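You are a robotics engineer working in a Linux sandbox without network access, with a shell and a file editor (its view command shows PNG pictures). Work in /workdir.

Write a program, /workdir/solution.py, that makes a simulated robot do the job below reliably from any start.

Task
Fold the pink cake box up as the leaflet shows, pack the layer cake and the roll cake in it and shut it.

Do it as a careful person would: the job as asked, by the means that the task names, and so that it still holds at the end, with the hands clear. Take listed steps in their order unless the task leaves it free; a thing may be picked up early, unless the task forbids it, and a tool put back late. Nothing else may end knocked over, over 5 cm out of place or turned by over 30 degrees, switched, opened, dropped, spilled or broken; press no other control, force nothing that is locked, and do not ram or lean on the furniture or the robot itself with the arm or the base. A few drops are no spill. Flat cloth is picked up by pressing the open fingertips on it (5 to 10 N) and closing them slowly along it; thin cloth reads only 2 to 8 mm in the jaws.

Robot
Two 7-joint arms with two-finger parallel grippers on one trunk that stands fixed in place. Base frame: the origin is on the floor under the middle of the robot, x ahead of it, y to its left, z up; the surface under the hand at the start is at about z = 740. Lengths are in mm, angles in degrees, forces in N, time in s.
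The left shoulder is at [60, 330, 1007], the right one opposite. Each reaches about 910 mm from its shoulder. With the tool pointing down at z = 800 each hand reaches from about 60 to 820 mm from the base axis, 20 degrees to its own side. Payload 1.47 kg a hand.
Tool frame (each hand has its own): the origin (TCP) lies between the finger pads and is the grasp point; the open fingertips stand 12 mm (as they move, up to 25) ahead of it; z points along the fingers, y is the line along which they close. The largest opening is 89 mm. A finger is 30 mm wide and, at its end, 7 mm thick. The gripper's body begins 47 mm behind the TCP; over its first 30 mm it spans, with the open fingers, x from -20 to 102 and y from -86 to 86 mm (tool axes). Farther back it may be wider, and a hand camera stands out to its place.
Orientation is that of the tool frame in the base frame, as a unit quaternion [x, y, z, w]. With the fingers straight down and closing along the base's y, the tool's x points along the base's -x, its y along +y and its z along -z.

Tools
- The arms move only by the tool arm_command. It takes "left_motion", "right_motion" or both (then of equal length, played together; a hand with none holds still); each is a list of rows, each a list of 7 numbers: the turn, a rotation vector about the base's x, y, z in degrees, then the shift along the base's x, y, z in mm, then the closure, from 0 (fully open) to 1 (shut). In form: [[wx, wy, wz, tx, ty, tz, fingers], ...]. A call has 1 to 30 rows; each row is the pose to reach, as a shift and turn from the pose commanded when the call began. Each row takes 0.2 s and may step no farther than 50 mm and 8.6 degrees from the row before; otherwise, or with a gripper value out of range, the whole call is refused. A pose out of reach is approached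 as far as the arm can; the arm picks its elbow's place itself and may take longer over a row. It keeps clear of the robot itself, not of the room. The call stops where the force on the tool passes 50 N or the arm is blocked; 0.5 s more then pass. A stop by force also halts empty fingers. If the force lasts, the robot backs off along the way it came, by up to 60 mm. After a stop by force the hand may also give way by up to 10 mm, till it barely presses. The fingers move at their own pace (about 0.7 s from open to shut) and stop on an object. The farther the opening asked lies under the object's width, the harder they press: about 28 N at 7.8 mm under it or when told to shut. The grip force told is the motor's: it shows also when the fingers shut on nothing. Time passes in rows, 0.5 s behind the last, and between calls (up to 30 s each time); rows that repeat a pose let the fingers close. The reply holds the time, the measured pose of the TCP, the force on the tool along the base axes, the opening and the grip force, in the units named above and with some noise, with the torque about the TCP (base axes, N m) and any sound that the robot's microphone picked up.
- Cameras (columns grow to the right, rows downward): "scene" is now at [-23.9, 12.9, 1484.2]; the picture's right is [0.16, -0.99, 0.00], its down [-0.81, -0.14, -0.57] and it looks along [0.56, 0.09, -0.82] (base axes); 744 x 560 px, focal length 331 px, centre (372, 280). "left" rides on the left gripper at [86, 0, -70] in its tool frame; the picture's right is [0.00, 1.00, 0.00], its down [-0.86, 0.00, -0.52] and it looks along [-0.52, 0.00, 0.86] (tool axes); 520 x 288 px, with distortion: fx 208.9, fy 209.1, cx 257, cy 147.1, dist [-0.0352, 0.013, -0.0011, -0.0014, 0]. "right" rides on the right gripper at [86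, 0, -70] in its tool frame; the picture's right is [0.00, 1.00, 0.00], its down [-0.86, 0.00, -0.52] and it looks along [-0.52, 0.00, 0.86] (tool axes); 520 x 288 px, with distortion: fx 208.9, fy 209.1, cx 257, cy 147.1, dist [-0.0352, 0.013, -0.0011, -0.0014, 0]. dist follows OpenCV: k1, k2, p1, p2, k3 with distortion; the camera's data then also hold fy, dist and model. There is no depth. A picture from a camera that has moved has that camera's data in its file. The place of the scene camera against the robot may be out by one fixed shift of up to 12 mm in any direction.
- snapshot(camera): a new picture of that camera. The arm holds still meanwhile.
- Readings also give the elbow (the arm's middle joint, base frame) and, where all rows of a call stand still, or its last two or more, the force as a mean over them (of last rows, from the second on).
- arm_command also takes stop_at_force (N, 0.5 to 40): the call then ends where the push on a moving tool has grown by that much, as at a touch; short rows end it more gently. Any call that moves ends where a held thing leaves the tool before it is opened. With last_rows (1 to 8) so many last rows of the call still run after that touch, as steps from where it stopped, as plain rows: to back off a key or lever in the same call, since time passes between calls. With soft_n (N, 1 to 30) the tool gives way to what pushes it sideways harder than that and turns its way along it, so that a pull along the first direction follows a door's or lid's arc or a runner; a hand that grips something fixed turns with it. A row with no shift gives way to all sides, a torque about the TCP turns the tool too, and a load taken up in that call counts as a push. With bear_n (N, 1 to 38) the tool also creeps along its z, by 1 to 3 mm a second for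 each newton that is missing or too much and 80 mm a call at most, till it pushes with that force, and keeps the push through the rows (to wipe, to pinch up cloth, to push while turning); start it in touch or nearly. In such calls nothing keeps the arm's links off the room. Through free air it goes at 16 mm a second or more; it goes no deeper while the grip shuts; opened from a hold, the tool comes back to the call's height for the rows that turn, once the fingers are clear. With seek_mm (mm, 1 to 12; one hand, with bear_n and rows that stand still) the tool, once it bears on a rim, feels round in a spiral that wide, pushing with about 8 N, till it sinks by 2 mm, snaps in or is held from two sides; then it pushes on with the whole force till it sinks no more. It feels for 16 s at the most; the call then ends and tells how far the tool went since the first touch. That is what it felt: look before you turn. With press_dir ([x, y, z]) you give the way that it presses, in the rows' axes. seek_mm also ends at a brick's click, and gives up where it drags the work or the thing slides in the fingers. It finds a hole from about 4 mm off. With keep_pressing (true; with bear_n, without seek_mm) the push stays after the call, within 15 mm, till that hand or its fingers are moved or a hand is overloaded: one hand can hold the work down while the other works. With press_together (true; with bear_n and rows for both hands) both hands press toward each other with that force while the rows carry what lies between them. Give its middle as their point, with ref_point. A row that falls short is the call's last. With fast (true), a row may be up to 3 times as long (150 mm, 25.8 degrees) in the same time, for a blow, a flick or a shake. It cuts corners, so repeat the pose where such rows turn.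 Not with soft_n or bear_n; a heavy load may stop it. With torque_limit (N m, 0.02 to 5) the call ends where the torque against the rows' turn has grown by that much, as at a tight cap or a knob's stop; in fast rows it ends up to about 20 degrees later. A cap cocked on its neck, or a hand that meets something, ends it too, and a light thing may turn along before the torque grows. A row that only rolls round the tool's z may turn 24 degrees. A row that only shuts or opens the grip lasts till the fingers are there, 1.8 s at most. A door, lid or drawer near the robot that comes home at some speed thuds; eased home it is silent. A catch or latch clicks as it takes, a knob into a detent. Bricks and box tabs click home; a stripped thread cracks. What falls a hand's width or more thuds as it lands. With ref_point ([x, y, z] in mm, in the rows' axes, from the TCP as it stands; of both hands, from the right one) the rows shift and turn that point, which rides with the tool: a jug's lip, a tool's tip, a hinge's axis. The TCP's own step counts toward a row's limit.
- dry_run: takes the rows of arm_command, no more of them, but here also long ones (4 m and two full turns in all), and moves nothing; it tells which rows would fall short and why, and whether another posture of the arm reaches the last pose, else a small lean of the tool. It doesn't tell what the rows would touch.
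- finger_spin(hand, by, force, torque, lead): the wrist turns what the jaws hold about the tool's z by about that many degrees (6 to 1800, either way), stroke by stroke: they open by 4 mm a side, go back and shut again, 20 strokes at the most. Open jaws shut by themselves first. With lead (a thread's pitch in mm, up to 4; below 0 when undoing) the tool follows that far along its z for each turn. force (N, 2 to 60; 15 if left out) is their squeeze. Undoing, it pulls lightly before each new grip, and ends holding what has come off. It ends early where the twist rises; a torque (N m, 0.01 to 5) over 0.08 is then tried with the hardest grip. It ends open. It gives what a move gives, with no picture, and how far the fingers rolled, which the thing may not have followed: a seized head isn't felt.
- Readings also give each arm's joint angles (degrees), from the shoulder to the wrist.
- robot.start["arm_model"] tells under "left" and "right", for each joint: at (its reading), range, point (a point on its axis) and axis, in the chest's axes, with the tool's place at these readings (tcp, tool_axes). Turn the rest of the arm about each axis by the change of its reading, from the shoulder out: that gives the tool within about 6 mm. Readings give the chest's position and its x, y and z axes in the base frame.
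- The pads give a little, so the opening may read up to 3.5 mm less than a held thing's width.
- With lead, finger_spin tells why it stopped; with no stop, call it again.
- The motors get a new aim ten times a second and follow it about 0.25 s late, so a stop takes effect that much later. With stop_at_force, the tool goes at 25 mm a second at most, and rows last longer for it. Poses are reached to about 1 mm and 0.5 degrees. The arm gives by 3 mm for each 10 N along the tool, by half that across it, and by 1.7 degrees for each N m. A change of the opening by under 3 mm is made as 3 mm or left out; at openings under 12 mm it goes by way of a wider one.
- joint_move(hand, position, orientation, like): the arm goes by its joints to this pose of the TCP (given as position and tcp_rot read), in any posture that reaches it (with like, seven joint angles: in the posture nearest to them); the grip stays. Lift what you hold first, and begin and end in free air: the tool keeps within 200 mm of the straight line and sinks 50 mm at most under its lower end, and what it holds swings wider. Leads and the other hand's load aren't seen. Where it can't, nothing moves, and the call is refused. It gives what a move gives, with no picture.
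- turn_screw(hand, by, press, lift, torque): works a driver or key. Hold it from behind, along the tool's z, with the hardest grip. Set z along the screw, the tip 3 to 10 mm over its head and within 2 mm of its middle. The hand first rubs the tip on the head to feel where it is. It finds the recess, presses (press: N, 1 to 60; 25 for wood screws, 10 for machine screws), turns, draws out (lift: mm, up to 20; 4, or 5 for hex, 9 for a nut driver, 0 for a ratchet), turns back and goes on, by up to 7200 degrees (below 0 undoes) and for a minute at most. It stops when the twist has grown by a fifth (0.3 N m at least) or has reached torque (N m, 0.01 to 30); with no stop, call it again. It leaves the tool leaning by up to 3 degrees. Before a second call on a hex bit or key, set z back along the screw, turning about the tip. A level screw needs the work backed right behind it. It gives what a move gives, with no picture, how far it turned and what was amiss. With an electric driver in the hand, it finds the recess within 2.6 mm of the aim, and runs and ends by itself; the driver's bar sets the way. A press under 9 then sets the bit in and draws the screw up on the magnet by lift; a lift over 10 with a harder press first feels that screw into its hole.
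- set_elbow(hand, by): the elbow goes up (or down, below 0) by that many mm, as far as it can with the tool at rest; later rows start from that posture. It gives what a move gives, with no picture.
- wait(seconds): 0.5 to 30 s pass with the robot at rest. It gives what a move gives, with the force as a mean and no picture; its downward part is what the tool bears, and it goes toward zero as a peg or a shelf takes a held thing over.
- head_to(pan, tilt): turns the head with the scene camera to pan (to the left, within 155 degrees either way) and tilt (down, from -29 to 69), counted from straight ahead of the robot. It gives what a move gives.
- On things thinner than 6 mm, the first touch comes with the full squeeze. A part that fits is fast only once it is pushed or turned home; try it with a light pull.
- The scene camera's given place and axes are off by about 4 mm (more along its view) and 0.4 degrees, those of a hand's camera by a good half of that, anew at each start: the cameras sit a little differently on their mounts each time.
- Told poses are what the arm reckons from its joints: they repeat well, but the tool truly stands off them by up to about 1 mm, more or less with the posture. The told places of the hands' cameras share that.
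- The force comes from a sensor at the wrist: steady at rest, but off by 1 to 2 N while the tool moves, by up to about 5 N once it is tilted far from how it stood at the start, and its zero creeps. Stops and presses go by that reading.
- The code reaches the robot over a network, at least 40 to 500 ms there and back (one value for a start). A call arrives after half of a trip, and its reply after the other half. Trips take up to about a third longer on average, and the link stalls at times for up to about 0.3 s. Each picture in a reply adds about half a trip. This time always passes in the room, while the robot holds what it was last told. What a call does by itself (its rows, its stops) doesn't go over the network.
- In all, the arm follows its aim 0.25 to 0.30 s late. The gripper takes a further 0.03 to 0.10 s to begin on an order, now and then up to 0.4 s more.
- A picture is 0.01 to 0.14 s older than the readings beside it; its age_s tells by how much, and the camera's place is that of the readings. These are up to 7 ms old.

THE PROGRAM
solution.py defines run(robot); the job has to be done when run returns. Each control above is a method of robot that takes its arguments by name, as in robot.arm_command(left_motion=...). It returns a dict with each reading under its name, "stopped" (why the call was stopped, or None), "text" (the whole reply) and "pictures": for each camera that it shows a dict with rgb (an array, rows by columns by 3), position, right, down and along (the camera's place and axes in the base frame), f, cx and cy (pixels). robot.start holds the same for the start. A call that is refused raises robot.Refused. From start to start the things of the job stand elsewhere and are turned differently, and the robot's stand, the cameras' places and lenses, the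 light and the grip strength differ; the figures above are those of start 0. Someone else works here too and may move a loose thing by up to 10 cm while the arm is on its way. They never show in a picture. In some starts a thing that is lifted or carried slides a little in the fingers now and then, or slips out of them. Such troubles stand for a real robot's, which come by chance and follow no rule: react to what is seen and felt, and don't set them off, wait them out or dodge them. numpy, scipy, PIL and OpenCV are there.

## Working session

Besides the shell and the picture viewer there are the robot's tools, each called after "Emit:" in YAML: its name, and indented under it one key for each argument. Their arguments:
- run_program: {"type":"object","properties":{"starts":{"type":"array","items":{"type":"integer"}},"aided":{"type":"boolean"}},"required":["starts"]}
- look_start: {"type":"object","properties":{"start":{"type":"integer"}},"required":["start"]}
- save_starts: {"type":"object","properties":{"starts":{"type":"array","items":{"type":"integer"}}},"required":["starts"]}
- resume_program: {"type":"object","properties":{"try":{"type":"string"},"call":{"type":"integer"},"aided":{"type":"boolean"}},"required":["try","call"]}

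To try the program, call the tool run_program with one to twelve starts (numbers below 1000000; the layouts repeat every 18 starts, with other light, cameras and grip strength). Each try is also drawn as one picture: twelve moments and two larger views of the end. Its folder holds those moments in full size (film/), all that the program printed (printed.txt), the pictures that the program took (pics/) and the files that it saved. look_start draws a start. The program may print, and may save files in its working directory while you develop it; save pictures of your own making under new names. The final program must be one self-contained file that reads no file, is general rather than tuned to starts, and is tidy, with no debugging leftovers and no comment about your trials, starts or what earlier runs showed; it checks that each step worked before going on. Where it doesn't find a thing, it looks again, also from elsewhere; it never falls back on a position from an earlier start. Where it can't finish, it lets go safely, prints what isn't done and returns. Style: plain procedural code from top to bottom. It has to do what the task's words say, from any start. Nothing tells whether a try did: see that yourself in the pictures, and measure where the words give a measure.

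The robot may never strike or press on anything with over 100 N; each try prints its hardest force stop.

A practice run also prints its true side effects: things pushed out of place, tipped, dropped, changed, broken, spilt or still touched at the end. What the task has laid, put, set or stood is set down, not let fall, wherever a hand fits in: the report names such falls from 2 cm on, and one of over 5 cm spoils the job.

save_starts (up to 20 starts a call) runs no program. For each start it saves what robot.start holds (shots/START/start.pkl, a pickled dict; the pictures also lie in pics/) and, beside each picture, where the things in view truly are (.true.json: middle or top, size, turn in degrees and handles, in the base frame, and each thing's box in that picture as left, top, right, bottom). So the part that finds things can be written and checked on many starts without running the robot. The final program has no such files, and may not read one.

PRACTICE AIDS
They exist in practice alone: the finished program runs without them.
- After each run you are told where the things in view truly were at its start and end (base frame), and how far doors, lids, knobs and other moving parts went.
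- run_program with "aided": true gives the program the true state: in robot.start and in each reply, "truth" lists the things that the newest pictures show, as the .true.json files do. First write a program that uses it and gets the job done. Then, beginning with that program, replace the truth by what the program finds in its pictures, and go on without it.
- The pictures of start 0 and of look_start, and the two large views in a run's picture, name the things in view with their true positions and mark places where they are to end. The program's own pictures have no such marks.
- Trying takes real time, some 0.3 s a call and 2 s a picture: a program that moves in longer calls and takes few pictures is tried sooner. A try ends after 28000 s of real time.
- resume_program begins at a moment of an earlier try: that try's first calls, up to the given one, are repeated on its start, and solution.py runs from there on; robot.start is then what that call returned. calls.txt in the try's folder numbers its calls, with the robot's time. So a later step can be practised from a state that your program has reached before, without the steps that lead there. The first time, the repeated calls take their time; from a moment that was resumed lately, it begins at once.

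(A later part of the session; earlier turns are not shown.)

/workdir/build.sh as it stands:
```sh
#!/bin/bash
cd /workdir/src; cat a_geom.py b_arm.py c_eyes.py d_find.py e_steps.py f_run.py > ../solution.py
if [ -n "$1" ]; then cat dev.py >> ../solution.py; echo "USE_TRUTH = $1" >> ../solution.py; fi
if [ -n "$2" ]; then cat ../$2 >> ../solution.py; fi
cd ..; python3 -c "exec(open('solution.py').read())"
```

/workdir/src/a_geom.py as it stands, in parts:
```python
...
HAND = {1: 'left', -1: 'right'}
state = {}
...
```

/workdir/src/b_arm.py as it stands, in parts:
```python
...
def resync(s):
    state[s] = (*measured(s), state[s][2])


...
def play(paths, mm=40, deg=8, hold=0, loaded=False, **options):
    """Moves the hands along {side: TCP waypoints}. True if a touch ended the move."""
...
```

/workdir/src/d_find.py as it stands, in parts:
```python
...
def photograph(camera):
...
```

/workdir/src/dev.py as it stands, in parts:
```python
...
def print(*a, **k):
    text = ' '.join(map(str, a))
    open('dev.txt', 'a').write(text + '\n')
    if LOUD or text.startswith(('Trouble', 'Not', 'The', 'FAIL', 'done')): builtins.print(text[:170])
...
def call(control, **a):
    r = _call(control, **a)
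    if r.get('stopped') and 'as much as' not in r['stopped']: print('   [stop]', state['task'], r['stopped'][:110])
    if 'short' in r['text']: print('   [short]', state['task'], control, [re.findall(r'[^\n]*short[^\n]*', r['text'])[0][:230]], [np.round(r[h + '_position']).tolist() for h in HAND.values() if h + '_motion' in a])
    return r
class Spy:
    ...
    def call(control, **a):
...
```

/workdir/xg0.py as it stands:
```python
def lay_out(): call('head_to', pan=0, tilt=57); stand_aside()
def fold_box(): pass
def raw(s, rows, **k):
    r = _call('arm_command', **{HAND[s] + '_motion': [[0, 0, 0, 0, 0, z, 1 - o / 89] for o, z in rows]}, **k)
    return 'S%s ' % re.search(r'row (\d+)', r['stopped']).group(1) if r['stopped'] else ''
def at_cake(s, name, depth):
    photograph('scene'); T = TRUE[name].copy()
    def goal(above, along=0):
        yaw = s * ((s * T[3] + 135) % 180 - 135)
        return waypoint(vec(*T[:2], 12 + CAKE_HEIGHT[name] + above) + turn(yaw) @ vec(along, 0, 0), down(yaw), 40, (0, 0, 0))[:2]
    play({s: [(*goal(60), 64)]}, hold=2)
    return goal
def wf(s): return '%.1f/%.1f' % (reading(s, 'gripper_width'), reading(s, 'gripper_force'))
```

Emit:
run_program:
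  starts: [4,7,1]
  aided: true

```text
start 4: the program ran to its end; ended at 552 s after 215 calls; force stops 0; side effects: layer cake broken; picture: runs/086_start4/film.png
truly, at the start (base frame, mm): pink cake box middle [562.0, -28.0, 741.0], turned -108.0 degrees; layer cake middle [671.0, 388.0, 769.0], turned -150.0 degrees; pink cake box inside top [566.0, -29.0, 742.0], turned -108.0 degrees; roll cake middle [711.0, -298.0, 769.0], turned -155.0 degrees; pink cake box left front ear middle [513.0, 116.0, 741.0], turned to -0.0 degrees (shut 90.0, open 0.0); pink cake box front wall middle [474.0, 1.0, 741.0], turned to 0.0 degrees (shut 90.0, open 0.0); pink cake box left outer wall middle [601.0, 91.0, 741.0], turned to 0.0 degrees (shut 90.0, open 0.0); pink cake box left wall top middle [610.0, 121.0, 741.0], turned to 0.0 degrees (shut 90.0, open 0.0); pink cake box left inner wall middle [620.0, 150.0, 741.0], turned to 0.0 degrees (shut 90.0, open 0.0); pink cake box right front ear middle [438.0, -115.0, 741.0], turned to -0.0 degrees (shut 90.0, open 0.0); pink cake box left back ear middle [686.0, 60.0, 741.0], turned to 0.0 degrees (shut 90.0, open 0.0); pink cake box back wall middle [650.0, -57.0, 741.0], turned to -0.0 degrees (shut 90.0, open 0.0); pink cake box right outer wall middle [523.0, -147.0, 741.0], turned to 0.0 degrees (shut 90.0, open 0.0); pink cake box right wall top middle [513.0, -176.0, 741.0], turned to 0.0 degrees (shut 90.0, open 0.0); black work board middle [671.0, 388.0, 746.0], turned -150.0 degrees
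truly, at the end (base frame, mm): pink cake box middle [562.0, -28.0, 741.0], turned -108.0 degrees; layer cake middle [672.0, 389.0, 769.0], turned -150.0 degrees; pink cake box inside top [566.0, -29.0, 742.0], turned -108.0 degrees; roll cake middle [713.0, -297.0, 769.0], turned -155.0 degrees; black work board middle [671.0, 388.0, 746.0], turned -150.0 degrees; red work board middle [711.0, -297.0, 746.0], turned -155.0 degrees; pink cake box right lid wing middle [705.0, -190.0, 741.0], turned to 0.0 degrees (shut 90.0, open 0.0); pink cake box right back ear middle [611.0, -172.0, 741.0], turned to 0.0 degrees (shut 90.0, open 0.0); pink cake box lid middle [737.0, -85.0, 741.0], turned to 0.0 degrees (shut 90.0, open 0.0); pink cake box tuck flap middle [820.0, -112.0, 741.0], turned to -0.0 degrees (shut 90.0, open 0.0); pink cake box right inner wall middle [504.0, -206.0, 741.0], turned to 0.0 degrees (shut 90.0, open 0.0); pink cake box right wall top middle [513.0, -176.0, 741.0], turned to 0.0 degrees (shut 90.0, open 0.0); pink cake box right outer wall middle [523.0, -147.0, 741.0], turned to 0.0 degrees (shut 90.0, open 0.0); pink cake box left inner wall middle [620.0, 150.0, 741.0], turned to 0.0 degrees (shut 90.0, open 0.0); pink cake box back wall middle [650.0, -57.0, 741.0], turned to -0.0 degrees (shut 90.0, open 0.0); pink cake box left wall top middle [610.0, 121.0, 741.0], turned to 0.0 degrees (shut 90.0, open 0.0)
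truly, parts that move: pink cake box left front ear turns from 90 (shut) to 0 (open) degrees: -0 at the start, -0 to -0 on the way, -0 at the end; pink cake box front wall turns from 90 (shut) to 0 (open) degrees: 0 at the start, 0 to 0 on the way, 0 at the end; pink cake box left outer wall turns from 90 (shut) to 0 (open) degrees: 0 at the start, 0 to 0 on the way, 0 at the end; pink cake box left wall top turns from 90 (shut) to 0 (open) degrees: 0 at the start, 0 to 0 on the way, 0 at the end; pink cake box left inner wall turns from 90 (shut) to 0 (open) degrees: 0 at the start, 0 to 0 on the way, 0 at the end; pink cake box right front ear turns from 90 (shut) to 0 (open) degrees: -0 at the start, -0 to -0 on the way, -0 at the end; pink cake box left back ear turns from 90 (shut) to 0 (open) degrees: 0 at the start, 0 to 0 on the way, 0 at the end; pink cake box back wall turns from 90 (shut) to 0 (open) degrees: -0 at the start, -0 to -0 on the way, -0 at the end
The box is folded, packed and shut.

start 7: the program ran to its end; ended at 483 s after 215 calls; force stops 0; side effects: layer cake broken; picture: runs/086_start7/film.png
truly, at the start (base frame, mm): pink cake box middle [517.0, -22.0, 741.0], turned -125.0 degrees; layer cake middle [707.0, 318.0, 769.0], turned -7.0 degrees; pink cake box inside top [521.0, -24.0, 742.0], turned -125.0 degrees; roll cake middle [695.0, -264.0, 771.0], turned -152.0 degrees; bread plate middle [520.0, -1050.0, 795.0], turned 0.0 degrees; noodle dough middle [749.0, -1021.0, 799.0], turned 0.0 degrees; dough plate middle [750.0, -1020.0, 795.0], turned 0.0 degrees
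truly, at the end (base frame, mm): pink cake box middle [517.0, -22.0, 741.0], turned -125.0 degrees; layer cake middle [708.0, 317.0, 769.0], turned -7.0 degrees; pink cake box inside top [521.0, -24.0, 742.0], turned -125.0 degrees; roll cake middle [695.0, -265.0, 771.0], turned -152.0 degrees; black work board middle [707.0, 318.0, 746.0], turned -7.0 degrees; red work board middle [694.0, -264.0, 748.0], turned -151.0 degrees; pink cake box right lid wing middle [608.0, -218.0, 741.0], turned to 0.0 degrees (shut 90.0, open 0.0); pink cake box tuck flap middle [741.0, -177.0, 741.0], turned to -0.1 degrees (shut 90.0, open 0.0); pink cake box lid middle [669.0, -127.0, 741.0], turned to -0.0 degrees (shut 90.0, open 0.0); pink cake box right back ear middle [523.0, -174.0, 741.0], turned to 0.1 degrees (shut 90.0, open 0.0); pink cake box left inner wall middle [624.0, 132.0, 741.0], turned to -0.0 degrees (shut 90.0, open 0.0); pink cake box back wall middle [593.0, -75.0, 741.0], turned to 0.0 degrees (shut 90.0, open 0.0); pink cake box left lid wing middle [733.0, -38.0, 741.0], turned to -0.0 degrees (shut 90.0, open 0.0); pink cake box left wall top middle [606.0, 107.0, 741.0], turned to -0.0 degrees (shut 90.0, open 0.0); pink cake box left outer wall middle [589.0, 81.0, 741.0], turned to -0.0 degrees (shut 90.0, open 0.0); pink cake box left front ear middle [512.0, 130.0, 741.0], turned to -0.0 degrees (shut 90.0, open 0.0)
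truly, parts that move: pink cake box right inner wall turns from 90 (shut) to 0 (open) degrees: -0 at the start, -0 to -0 on the way, -0 at the end; pink cake box right wall top turns from 90 (shut) to 0 (open) degrees: -0 at the start, -0 to -0 on the way, -0 at the end; pink cake box right back ear turns from 90 (shut) to 0 (open) degrees: 0 at the start, 0 to 0.1 on the way, 0.1 at the end; pink cake box right outer wall turns from 90 (shut) to 0 (open) degrees: 0.1 at the start, 0 to 0.1 on the way, 0.1 at the end; pink cake box left inner wall turns from 90 (shut) to 0 (open) degrees: -0 at the start, -0 to -0 on the way, -0 at the end; pink cake box left wall top turns from 90 (shut) to 0 (open) degrees: -0 at the start, -0 to -0 on the way, -0 at the end; pink cake box left outer wall turns from 90 (shut) to 0 (open) degrees: -0 at the start, -0.1 to -0 on the way, -0 at the end; pink cake box left front ear turns from 90 (shut) to 0 (open) degrees: -0 at the start, -0 to -0 on the way, -0 at the end
The box is folded, packed and shut.

start 1: the program ran to its end; ended at 481 s after 215 calls; force stops 0; side effects: roll cake broken; picture: runs/086_start1/film.png
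truly, at the start (base frame, mm): pink cake box middle [550.0, -13.0, 741.0], turned -92.0 degrees; layer cake middle [731.0, 365.0, 769.0], turned -19.0 degrees; pink cake box inside top [554.0, -13.0, 742.0], turned -92.0 degrees; roll cake middle [679.0, -310.0, 769.0], turned -159.0 degrees
truly, at the end (base frame, mm): pink cake box middle [550.0, -13.0, 741.0], turned -92.0 degrees; layer cake middle [732.0, 366.0, 769.0], turned -19.0 degrees; pink cake box inside top [554.0, -13.0, 742.0], turned -92.0 degrees; roll cake middle [680.0, -310.0, 769.0], turned -159.0 degrees; black work board middle [731.0, 365.0, 746.0], turned -19.0 degrees; red work board middle [679.0, -310.0, 746.0], turned -159.0 degrees; pink cake box right inner wall middle [542.0, -200.0, 741.0], turned to 0.0 degrees (shut 90.0, open 0.0); pink cake box right back ear middle [636.0, -138.0, 741.0], turned to 0.0 degrees (shut 90.0, open 0.0); pink cake box right lid wing middle [732.0, -129.0, 741.0], turned to 0.0 degrees (shut 90.0, open 0.0); pink cake box right wall top middle [544.0, -169.0, 741.0], turned to 0.0 degrees (shut 90.0, open 0.0); pink cake box right outer wall middle [545.0, -138.0, 741.0], turned to 0.0 degrees (shut 90.0, open 0.0); pink cake box left inner wall middle [557.0, 174.0, 741.0], turned to 0.0 degrees (shut 90.0, open 0.0); pink cake box left back ear middle [646.0, 105.0, 741.0], turned to 0.0 degrees (shut 90.0, open 0.0); pink cake box left lid wing middle [740.0, 89.0, 741.0], turned to 0.0 degrees (shut 90.0, open 0.0); pink cake box left wall top middle [556.0, 143.0, 741.0], turned to 0.0 degrees (shut 90.0, open 0.0); pink cake box right front ear middle [454.0, -131.0, 741.0], turned to -0.0 degrees (shut 90.0, open 0.0)
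truly, parts that move: pink cake box left front ear turns from 90 (shut) to 0 (open) degrees: -0 at the start, -0 to -0 on the way, -0 at the end; pink cake box left inner wall turns from 90 (shut) to 0 (open) degrees: 0 at the start, 0 to 0 on the way, 0 at the end; pink cake box right inner wall turns from 90 (shut) to 0 (open) degrees: 0 at the start, 0 to 0 on the way, 0 at the end; pink cake box right front ear turns from 90 (shut) to 0 (open) degrees: -0 at the start, -0 to -0 on the way, -0 at the end; pink cake box right wall top turns from 90 (shut) to 0 (open) degrees: 0 at the start, 0 to 0 on the way, 0 at the end; pink cake box left back ear turns from 90 (shut) to 0 (open) degrees: 0 at the start, 0 to 0 on the way, 0 at the end; pink cake box left lid wing turns from 90 (shut) to 0 (open) degrees: 0 at the start, 0 to 0 on the way, 0 at the end; pink cake box left wall top turns from 90 (shut) to 0 (open) degrees: 0 at the start, 0 to 0 on the way, 0 at the end
The box is folded, packed and shut.
```

```bash
cd /workdir && for r in runs/086*; do echo == $r; cat $r/dev.txt | cut -c1-230; done
```

```text
== runs/086_start1
air 36.0/0.1(1.1) 36.0/0.1(1.1) 36.0/0.0(1.0) 36.0/0.0(1.0) 36.0/0.0(1.1) 36.0/0.1(1.1) 36.0/0.1(1.1) 36.0/0.0(1.1) 36.0/0.0(1.0) 36.0/0.0(1.1) 36.0/0.1(1.5) 36.0/0.0(1.1) 36.0/0.1(1.0) 36.0/0.1(1.1)
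l | 37.1/2.9(3.8) 36.8/2.4 | 37.1/3.0(3.8) 37.1/3.0 | 36.5/3.3(3.9) 36.5/3.5 | 36.5/3.0(3.8) 36.5/3.2
l | 36.8/3.1(3.8) 36.8/2.8 | 36.8/3.3(3.9) 36.8/2.9 | 36.8/3.2(3.9) 36.8/3.0 | 37.1/3.5(3.9) 37.1/3.2
l | 36.5/3.2(3.9) 36.5/3.6 | 36.5/3.5(3.8) 36.5/3.1 | 36.8/3.0(3.8) 36.8/3.1 | 36.8/3.6(3.8) 36.8/2.9
l | 36.8/2.7(3.9) 36.8/3.2 | 36.8/2.9(3.9) 36.8/3.0 | 36.8/2.6(3.8) 36.8/2.9 | 36.8/2.6(4.0) 36.8/3.0
l | 36.8/3.1(3.8) 36.8/2.7 | 36.5/3.1(3.9) 36.5/3.0 | 36.5/2.8(3.8) 36.5/2.7 | 36.5/2.9(3.8) 36.5/3.1
l | 36.8/2.6(3.9) 36.8/2.8 | 36.8/3.0(3.9) 36.8/3.4 | 37.1/3.1(3.8) 36.8/3.1 | 36.8/2.7(3.8) 36.8/3.6
air 36.0/0.0(1.0) 36.0/0.0(1.0) 36.0/0.0(1.1) 36.0/0.0(1.1) 36.0/0.1(1.1) 36.0/0.1(1.1) 36.0/0.1(1.1) 36.0/0.1(1.0) 36.0/0.1(1.0) 36.0/0.1(1.0) 36.0/0.1(1.0) 36.0/0.1(1.1) 36.0/0.0(1.1) 36.0/0.0(1.0)
r | 37.1/2.1(3.9) S12 36.5/1.2 | 36.0/1.7(3.9) 36.0/1.7 | S6 36.0/1.9(1.7) 36.0/1.8 | S7 35.5/0.8(2.2) 35.5/0.4
r | 36.0/1.2(3.8) 36.0/0.7 | S5 36.0/1.6(1.6) 36.0/0.9 | S6 36.0/0.2(1.7) 36.0/0.2 | S5 36.5/2.4(1.6) 35.5/0.9
r | S6 35.5/1.2(1.7) 35.5/1.9 | 35.5/0.8(3.9) 35.5/0.2 | S6 36.0/0.6(1.8) 36.0/0.6 | 35.5/1.3(3.9) 35.5/1.3
r | 36.0/2.0(3.8) 36.0/0.4 | S6 35.5/1.6(1.7) 35.5/0.7 | 35.5/0.7(3.9) 35.5/1.4 | S5 35.5/0.8(1.5) 35.2/0.8
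r | 36.0/1.1(3.8) 35.5/0.4 | S7 35.5/0.4(2.0) 35.5/1.0 | S9 36.0/0.3(2.2) 36.0/0.6 | 35.5/1.2(3.9) 35.5/1.0
r | 35.5/0.6(3.9) 35.5/0.8 | S7 36.0/0.7(1.9) 36.0/1.6 | S5 36.5/2.0(1.5) 36.0/0.2 | S5 36.0/1.6(1.9) 35.5/0.7
The box is folded, packed and shut.
== runs/086_start4
air 36.0/0.2(1.3) 36.0/0.1(1.3) 36.0/0.0(1.3) 36.0/0.0(1.3) 36.0/0.0(1.3) 36.0/0.0(1.3) 36.0/0.0(1.3) 36.0/0.0(1.3) 36.0/0.0(1.3) 36.0/0.0(1.3) 36.0/0.1(1.3) 36.0/0.0(1.3) 36.0/0.1(1.3) 36.0/0.1(1.3)
l | S4 36.0/2.1(1.9) 35.7/1.2 | 35.4/2.7(4.3) S6 34.7/1.8 | 35.4/3.2(4.3) 34.7/2.2 | 35.4/3.5(4.3) 34.7/2.5
l | 35.7/3.0(4.3) 35.4/1.9 | 36.0/2.0(4.0) 36.0/1.9 | 35.4/2.5(4.3) 35.7/2.9 | 36.0/2.4(4.1) S5 36.0/2.2
l | 36.0/2.9(4.1) 35.7/1.0 | 35.4/2.7(4.5) 34.7/2.0 | 35.4/2.9(4.3) 34.7/1.4 | 35.4/1.8(4.3) 35.4/1.4
l | 35.7/1.0(4.1) 35.7/1.3 | 35.7/3.0(4.3) 35.4/2.0 | 35.7/1.8(4.5) 35.7/1.1 | 35.7/3.2(4.3) 35.7/2.1
l | 36.4/2.9(4.1) 36.0/1.3 | 35.4/1.7(4.3) 35.4/1.6 | 36.0/2.7(4.1) 35.7/2.1 | 35.4/2.0(4.1) 35.4/1.7
l | 36.0/2.8(4.1) 36.0/1.3 | 34.7/2.1(4.3) 34.7/1.8 | 35.7/3.0(4.3) S6 35.4/2.3 | 36.0/2.6(4.1) 35.7/2.4
air 36.0/0.0(1.3) 36.0/0.2(1.3) 36.0/0.0(1.3) 36.0/0.1(1.3) 36.0/0.1(1.3) 36.0/0.0(1.3) 36.0/0.0(1.2) 36.0/0.0(1.3) 36.0/0.0(1.3) 36.0/0.0(1.3) 36.0/0.1(1.3) 36.0/0.1(1.3) 36.0/0.0(1.3) 36.0/0.0(1.3)
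r | 34.7/5.0(4.3) 34.7/4.8 | 36.4/3.2(4.1) 36.0/3.6 | 36.4/3.4(4.1) 36.4/2.8 | 36.4/3.6(4.1) 36.4/2.6
r | 36.7/2.9(4.3) 36.7/2.9 | 36.7/3.0(4.1) 36.7/3.2 | 36.7/2.9(4.1) 36.7/2.8 | 36.4/2.7(4.1) 36.4/3.6
r | 36.7/3.1(4.3) 36.7/3.2 | 36.7/3.2(4.1) 36.7/2.9 | S6 37.1/0.5(2.2) 35.4/1.7 | 36.0/2.2(4.1) 35.7/1.5
r | 35.4/2.0(4.2) 35.4/2.2 | 35.7/1.4(4.0) 35.7/1.7 | 35.4/2.0(4.1) 35.4/2.0 | 36.0/2.0(4.1) 35.7/1.6
r | 34.7/2.4(4.3) 34.7/2.2 | 35.4/2.1(4.3) 35.4/2.1 | 36.0/1.5(4.1) 36.0/1.4 | 35.4/1.7(4.3) 34.7/1.7
r | 35.4/2.5(4.3) 35.4/2.4 | 36.0/1.6(4.1) 36.0/1.2 | 35.7/1.6(4.3) 35.4/1.9 | 36.0/1.6(4.1) 36.0/1.8
The box is folded, packed and shut.
== runs/086_start7
air 36.0/0.1(1.0) 36.0/0.0(1.0) 36.0/0.1(1.0) 36.0/0.0(1.0) 36.0/0.0(1.0) 36.0/0.0(1.0) 36.0/0.0(1.0) 36.0/0.0(1.0) 36.0/0.1(1.0) 36.0/0.0(1.0) 36.0/0.1(1.0) 36.0/0.1(1.0) 36.0/0.1(1.0) 36.0/0.1(0.9)
l | 36.0/4.0(4.2) 36.0/3.3 | 36.0/3.5(3.8) 36.0/3.9 | 36.5/3.6(3.8) 36.5/3.7 | 36.7/3.2(3.8) 36.7/3.8
l | 36.7/3.5(3.7) 36.7/2.6 | 36.7/2.9(3.8) 36.7/2.6 | S8 37.7/0.1(2.0) 35.3/1.8 | 36.5/2.6(3.7) 36.0/1.7
l | 35.5/1.7(4.0) 35.5/1.7 | S6 36.7/0.0(1.7) 36.0/0.8 | 35.5/1.0(3.8) 35.5/0.9 | 36.5/2.5(3.7) 36.0/1.1
l | 35.5/2.3(4.0) 35.5/3.0 | 36.5/2.0(3.8) S6 35.5/1.0 | 36.0/1.3(3.8) 36.0/1.0 | S4 36.0/0.4(1.5) 36.0/0.2
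l | 35.5/0.7(4.0) 35.5/0.9 | 36.0/1.2(3.8) 36.0/1.2 | S4 36.0/0.9(1.6) 35.5/1.2 | S4 36.0/0.7(1.6) 36.0/0.7
l | 35.5/3.4(4.0) 35.3/2.2 | 35.5/1.5(3.8) 35.5/1.5 | 36.0/1.1(3.8) 36.0/0.7 | 35.5/3.3(4.0) 35.3/2.2
air 36.0/0.1(0.9) 36.0/0.0(1.0) 36.0/0.0(1.0) 36.0/0.1(1.0) 36.0/0.0(1.1) 36.0/0.0(1.0) 36.0/0.1(1.0) 36.0/0.0(1.0) 36.0/0.1(1.0) 36.0/0.2(1.0) 36.0/0.1(1.0) 36.0/0.1(0.9) 36.0/0.0(1.0) 36.0/0.1(1.0)
r | 36.0/3.4(4.2) 36.0/3.6 | 36.5/2.8(3.8) 36.5/3.2 | 36.5/3.0(3.8) 36.5/3.2 | 36.5/3.2(3.7) 36.5/2.9
r | 36.5/2.9(3.8) 36.5/2.6 | 36.7/3.3(3.8) 36.7/3.0 | 36.7/2.6(3.8) 36.7/2.9 | 36.7/2.7(3.8) 36.7/2.4
r | 36.7/2.3(3.8) 36.7/2.5 | 36.7/3.0(3.8) 36.7/2.7 | 36.7/2.4(3.8) 36.7/2.6 | 36.7/2.8(3.8) 36.7/2.5
r | 36.7/3.1(3.8) 36.7/3.0 | 36.7/2.7(3.8) 36.7/2.2 | 36.7/2.7(4.2) 36.7/3.5 | 36.7/2.9(3.8) 36.7/2.7
r | 36.7/3.1(3.8) 36.7/2.8 | 36.7/3.0(3.8) 36.7/2.9 | 36.7/2.4(3.8) 36.7/3.0 | 36.7/3.3(3.8) 36.7/3.0
r | 36.7/2.9(3.7) 36.7/2.5 | 36.7/3.3(3.8) 36.7/3.0 | 36.7/3.2(3.8) 36.7/2.6 | 36.7/2.7(3.8) 36.7/2.5
The box is folded, packed and shut.
```

```bash
cd /workdir && cat xg0.py > xg.py; cat >> xg.py <<'E'
def ct(name):
    t = state['reading'].get('truth') or []; t = t.get('things', t) if isinstance(t, dict) else t
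    return next((x for x in t if x['name'] == name), None)
def pack_and_shut():
  for s, name, depth, w in ((1, 'layer cake', 25, 35.5), (-1, 'roll cake', 22, 35.5)):
    goal = at_cake(s, name, depth); photograph(HAND[s]); call('wait', seconds=0.5); print(ct(name))
    play({s: [(*goal(-depth), 64)]}, mm=25)
    for w in (39.5, 38.5, 37.5, 36.5, 35.5, 34.5, 33.5, 32.5, 39.5, 37.5, 35.5, 33.5):
      for j in range(2):
        play({s: [(*goal(-depth), 48)]}, hold=2); t = state['reading']['time_s']
        raw(s, [(w, 0)]); out = '%s %.1f (%.1f) %s' % (name[0], w, state['reading']['time_s'] - t, wf(s))
        for k in range(4): call('wait', seconds=0.5); out += ' ' + wf(s)
        out += ' |'
        for k in range(4): raw(s, [(w, 0)]); out += ' ' + wf(s)
        print(out, ct(name)['size']); resync(s)
    print(ct(name)); print(state['reading']['text'])
    play({s: [(*goal(-depth), 56)]}, hold=3); play({s: [(*goal(60), 56)]})
E
./build.sh False xg.py
```

```text
(no output)
```

Emit:
run_program:
  starts: [7,1]
  aided: true

```text
start 7: the program ran to its end; ended at 495 s after 497 calls; force stops 0; side effects: layer cake broken; picture: runs/087_start7/film.png
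truly, at the start (base frame, mm): pink cake box middle [517.0, -22.0, 741.0], turned -125.0 degrees; layer cake middle [707.0, 318.0, 769.0], turned -7.0 degrees; pink cake box inside top [521.0, -24.0, 742.0], turned -125.0 degrees; roll cake middle [695.0, -264.0, 771.0], turned -152.0 degrees; bread plate middle [520.0, -1050.0, 795.0], turned 0.0 degrees; noodle dough middle [749.0, -1021.0, 799.0], turned 0.0 degrees; dough plate middle [750.0, -1020.0, 795.0], turned 0.0 degrees
truly, at the end (base frame, mm): pink cake box middle [517.0, -22.0, 741.0], turned -125.0 degrees; layer cake middle [707.0, 317.0, 769.0], turned -7.0 degrees; pink cake box inside top [521.0, -24.0, 742.0], turned -125.0 degrees; roll cake middle [693.0, -265.0, 771.0], turned -152.0 degrees; black work board middle [707.0, 318.0, 746.0], turned -7.0 degrees; red work board middle [695.0, -264.0, 748.0], turned -152.0 degrees; pink cake box right lid wing middle [608.0, -218.0, 741.0], turned to 0.0 degrees (shut 90.0, open 0.0); pink cake box tuck flap middle [741.0, -177.0, 741.0], turned to -0.1 degrees (shut 90.0, open 0.0); pink cake box lid middle [669.0, -127.0, 741.0], turned to -0.0 degrees (shut 90.0, open 0.0); pink cake box right back ear middle [523.0, -174.0, 741.0], turned to 0.0 degrees (shut 90.0, open 0.0); pink cake box left inner wall middle [624.0, 132.0, 741.0], turned to -0.0 degrees (shut 90.0, open 0.0); pink cake box back wall middle [593.0, -75.0, 741.0], turned to 0.0 degrees (shut 90.0, open 0.0); pink cake box left lid wing middle [733.0, -38.0, 741.0], turned to -0.0 degrees (shut 90.0, open 0.0); pink cake box left wall top middle [606.0, 107.0, 741.0], turned to -0.0 degrees (shut 90.0, open 0.0); pink cake box left outer wall middle [589.0, 81.0,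 741.0], turned to -0.1 degrees (shut 90.0, open 0.0); pink cake box left front ear middle [512.0, 130.0, 741.0], turned to -0.0 degrees (shut 90.0, open 0.0)
truly, parts that move: pink cake box right inner wall turns from 90 (shut) to 0 (open) degrees: -0 at the start, -0 to -0 on the way, -0 at the end; pink cake box right wall top turns from 90 (shut) to 0 (open) degrees: -0 at the start, -0 to -0 on the way, -0 at the end; pink cake box right back ear turns from 90 (shut) to 0 (open) degrees: 0 at the start, 0 to 0 on the way, 0 at the end; pink cake box right outer wall turns from 90 (shut) to 0 (open) degrees: 0.1 at the start, 0 to 0.1 on the way, 0 at the end; pink cake box left inner wall turns from 90 (shut) to 0 (open) degrees: -0 at the start, -0 to -0 on the way, -0 at the end; pink cake box left wall top turns from 90 (shut) to 0 (open) degrees: -0 at the start, -0 to -0 on the way, -0 at the end; pink cake box left outer wall turns from 90 (shut) to 0 (open) degrees: -0 at the start, -0.1 to -0 on the way, -0.1 at the end; pink cake box left front ear turns from 90 (shut) to 0 (open) degrees: -0 at the start, -0 to -0 on the way, -0 at the end
The box is folded, packed and shut.

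start 1: the program ran to its end; ended at 524 s after 497 calls; force stops 0; side effects: none; picture: runs/087_start1/film.png
truly, at the start (base frame, mm): pink cake box middle [550.0, -13.0, 741.0], turned -92.0 degrees; layer cake middle [731.0, 365.0, 769.0], turned -19.0 degrees; pink cake box inside top [554.0, -13.0, 742.0], turned -92.0 degrees; roll cake middle [679.0, -310.0, 769.0], turned -159.0 degrees
truly, at the end (base frame, mm): pink cake box middle [550.0, -13.0, 741.0], turned -92.0 degrees; layer cake middle [732.0, 366.0, 769.0], turned -19.0 degrees; pink cake box inside top [554.0, -13.0, 742.0], turned -92.0 degrees; roll cake middle [679.0, -310.0, 769.0], turned -159.0 degrees; black work board middle [731.0, 365.0, 746.0], turned -19.0 degrees; red work board middle [679.0, -309.0, 746.0], turned -159.0 degrees; pink cake box right inner wall middle [542.0, -200.0, 741.0], turned to 0.0 degrees (shut 90.0, open 0.0); pink cake box right back ear middle [636.0, -138.0, 741.0], turned to 0.0 degrees (shut 90.0, open 0.0); pink cake box right lid wing middle [732.0, -129.0, 741.0], turned to 0.0 degrees (shut 90.0, open 0.0); pink cake box right wall top middle [544.0, -169.0, 741.0], turned to 0.0 degrees (shut 90.0, open 0.0); pink cake box right outer wall middle [545.0, -138.0, 741.0], turned to 0.0 degrees (shut 90.0, open 0.0); pink cake box left inner wall middle [557.0, 174.0, 741.0], turned to 0.0 degrees (shut 90.0, open 0.0); pink cake box left back ear middle [646.0, 105.0, 741.0], turned to 0.0 degrees (shut 90.0, open 0.0); pink cake box left lid wing middle [740.0, 89.0, 741.0], turned to 0.0 degrees (shut 90.0, open 0.0); pink cake box left wall top middle [556.0, 143.0, 741.0], turned to 0.0 degrees (shut 90.0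, open 0.0); pink cake box right front ear middle [454.0, -131.0, 741.0], turned to -0.0 degrees (shut 90.0, open 0.0)
truly, parts that move: pink cake box left front ear turns from 90 (shut) to 0 (open) degrees: -0 at the start, -0 to -0 on the way, -0 at the end; pink cake box left inner wall turns from 90 (shut) to 0 (open) degrees: 0 at the start, 0 to 0 on the way, 0 at the end; pink cake box right inner wall turns from 90 (shut) to 0 (open) degrees: 0 at the start, 0 to 0 on the way, 0 at the end; pink cake box right front ear turns from 90 (shut) to 0 (open) degrees: -0 at the start, -0 to -0 on the way, -0 at the end; pink cake box right wall top turns from 90 (shut) to 0 (open) degrees: 0 at the start, 0 to 0 on the way, 0 at the end; pink cake box left back ear turns from 90 (shut) to 0 (open) degrees: 0 at the start, 0 to 0 on the way, 0 at the end; pink cake box left lid wing turns from 90 (shut) to 0 (open) degrees: 0 at the start, 0 to 0 on the way, 0 at the end; pink cake box left wall top turns from 90 (shut) to 0 (open) degrees: 0 at the start, 0 to 0 on the way, 0 at the end
The box is folded, packed and shut.
```

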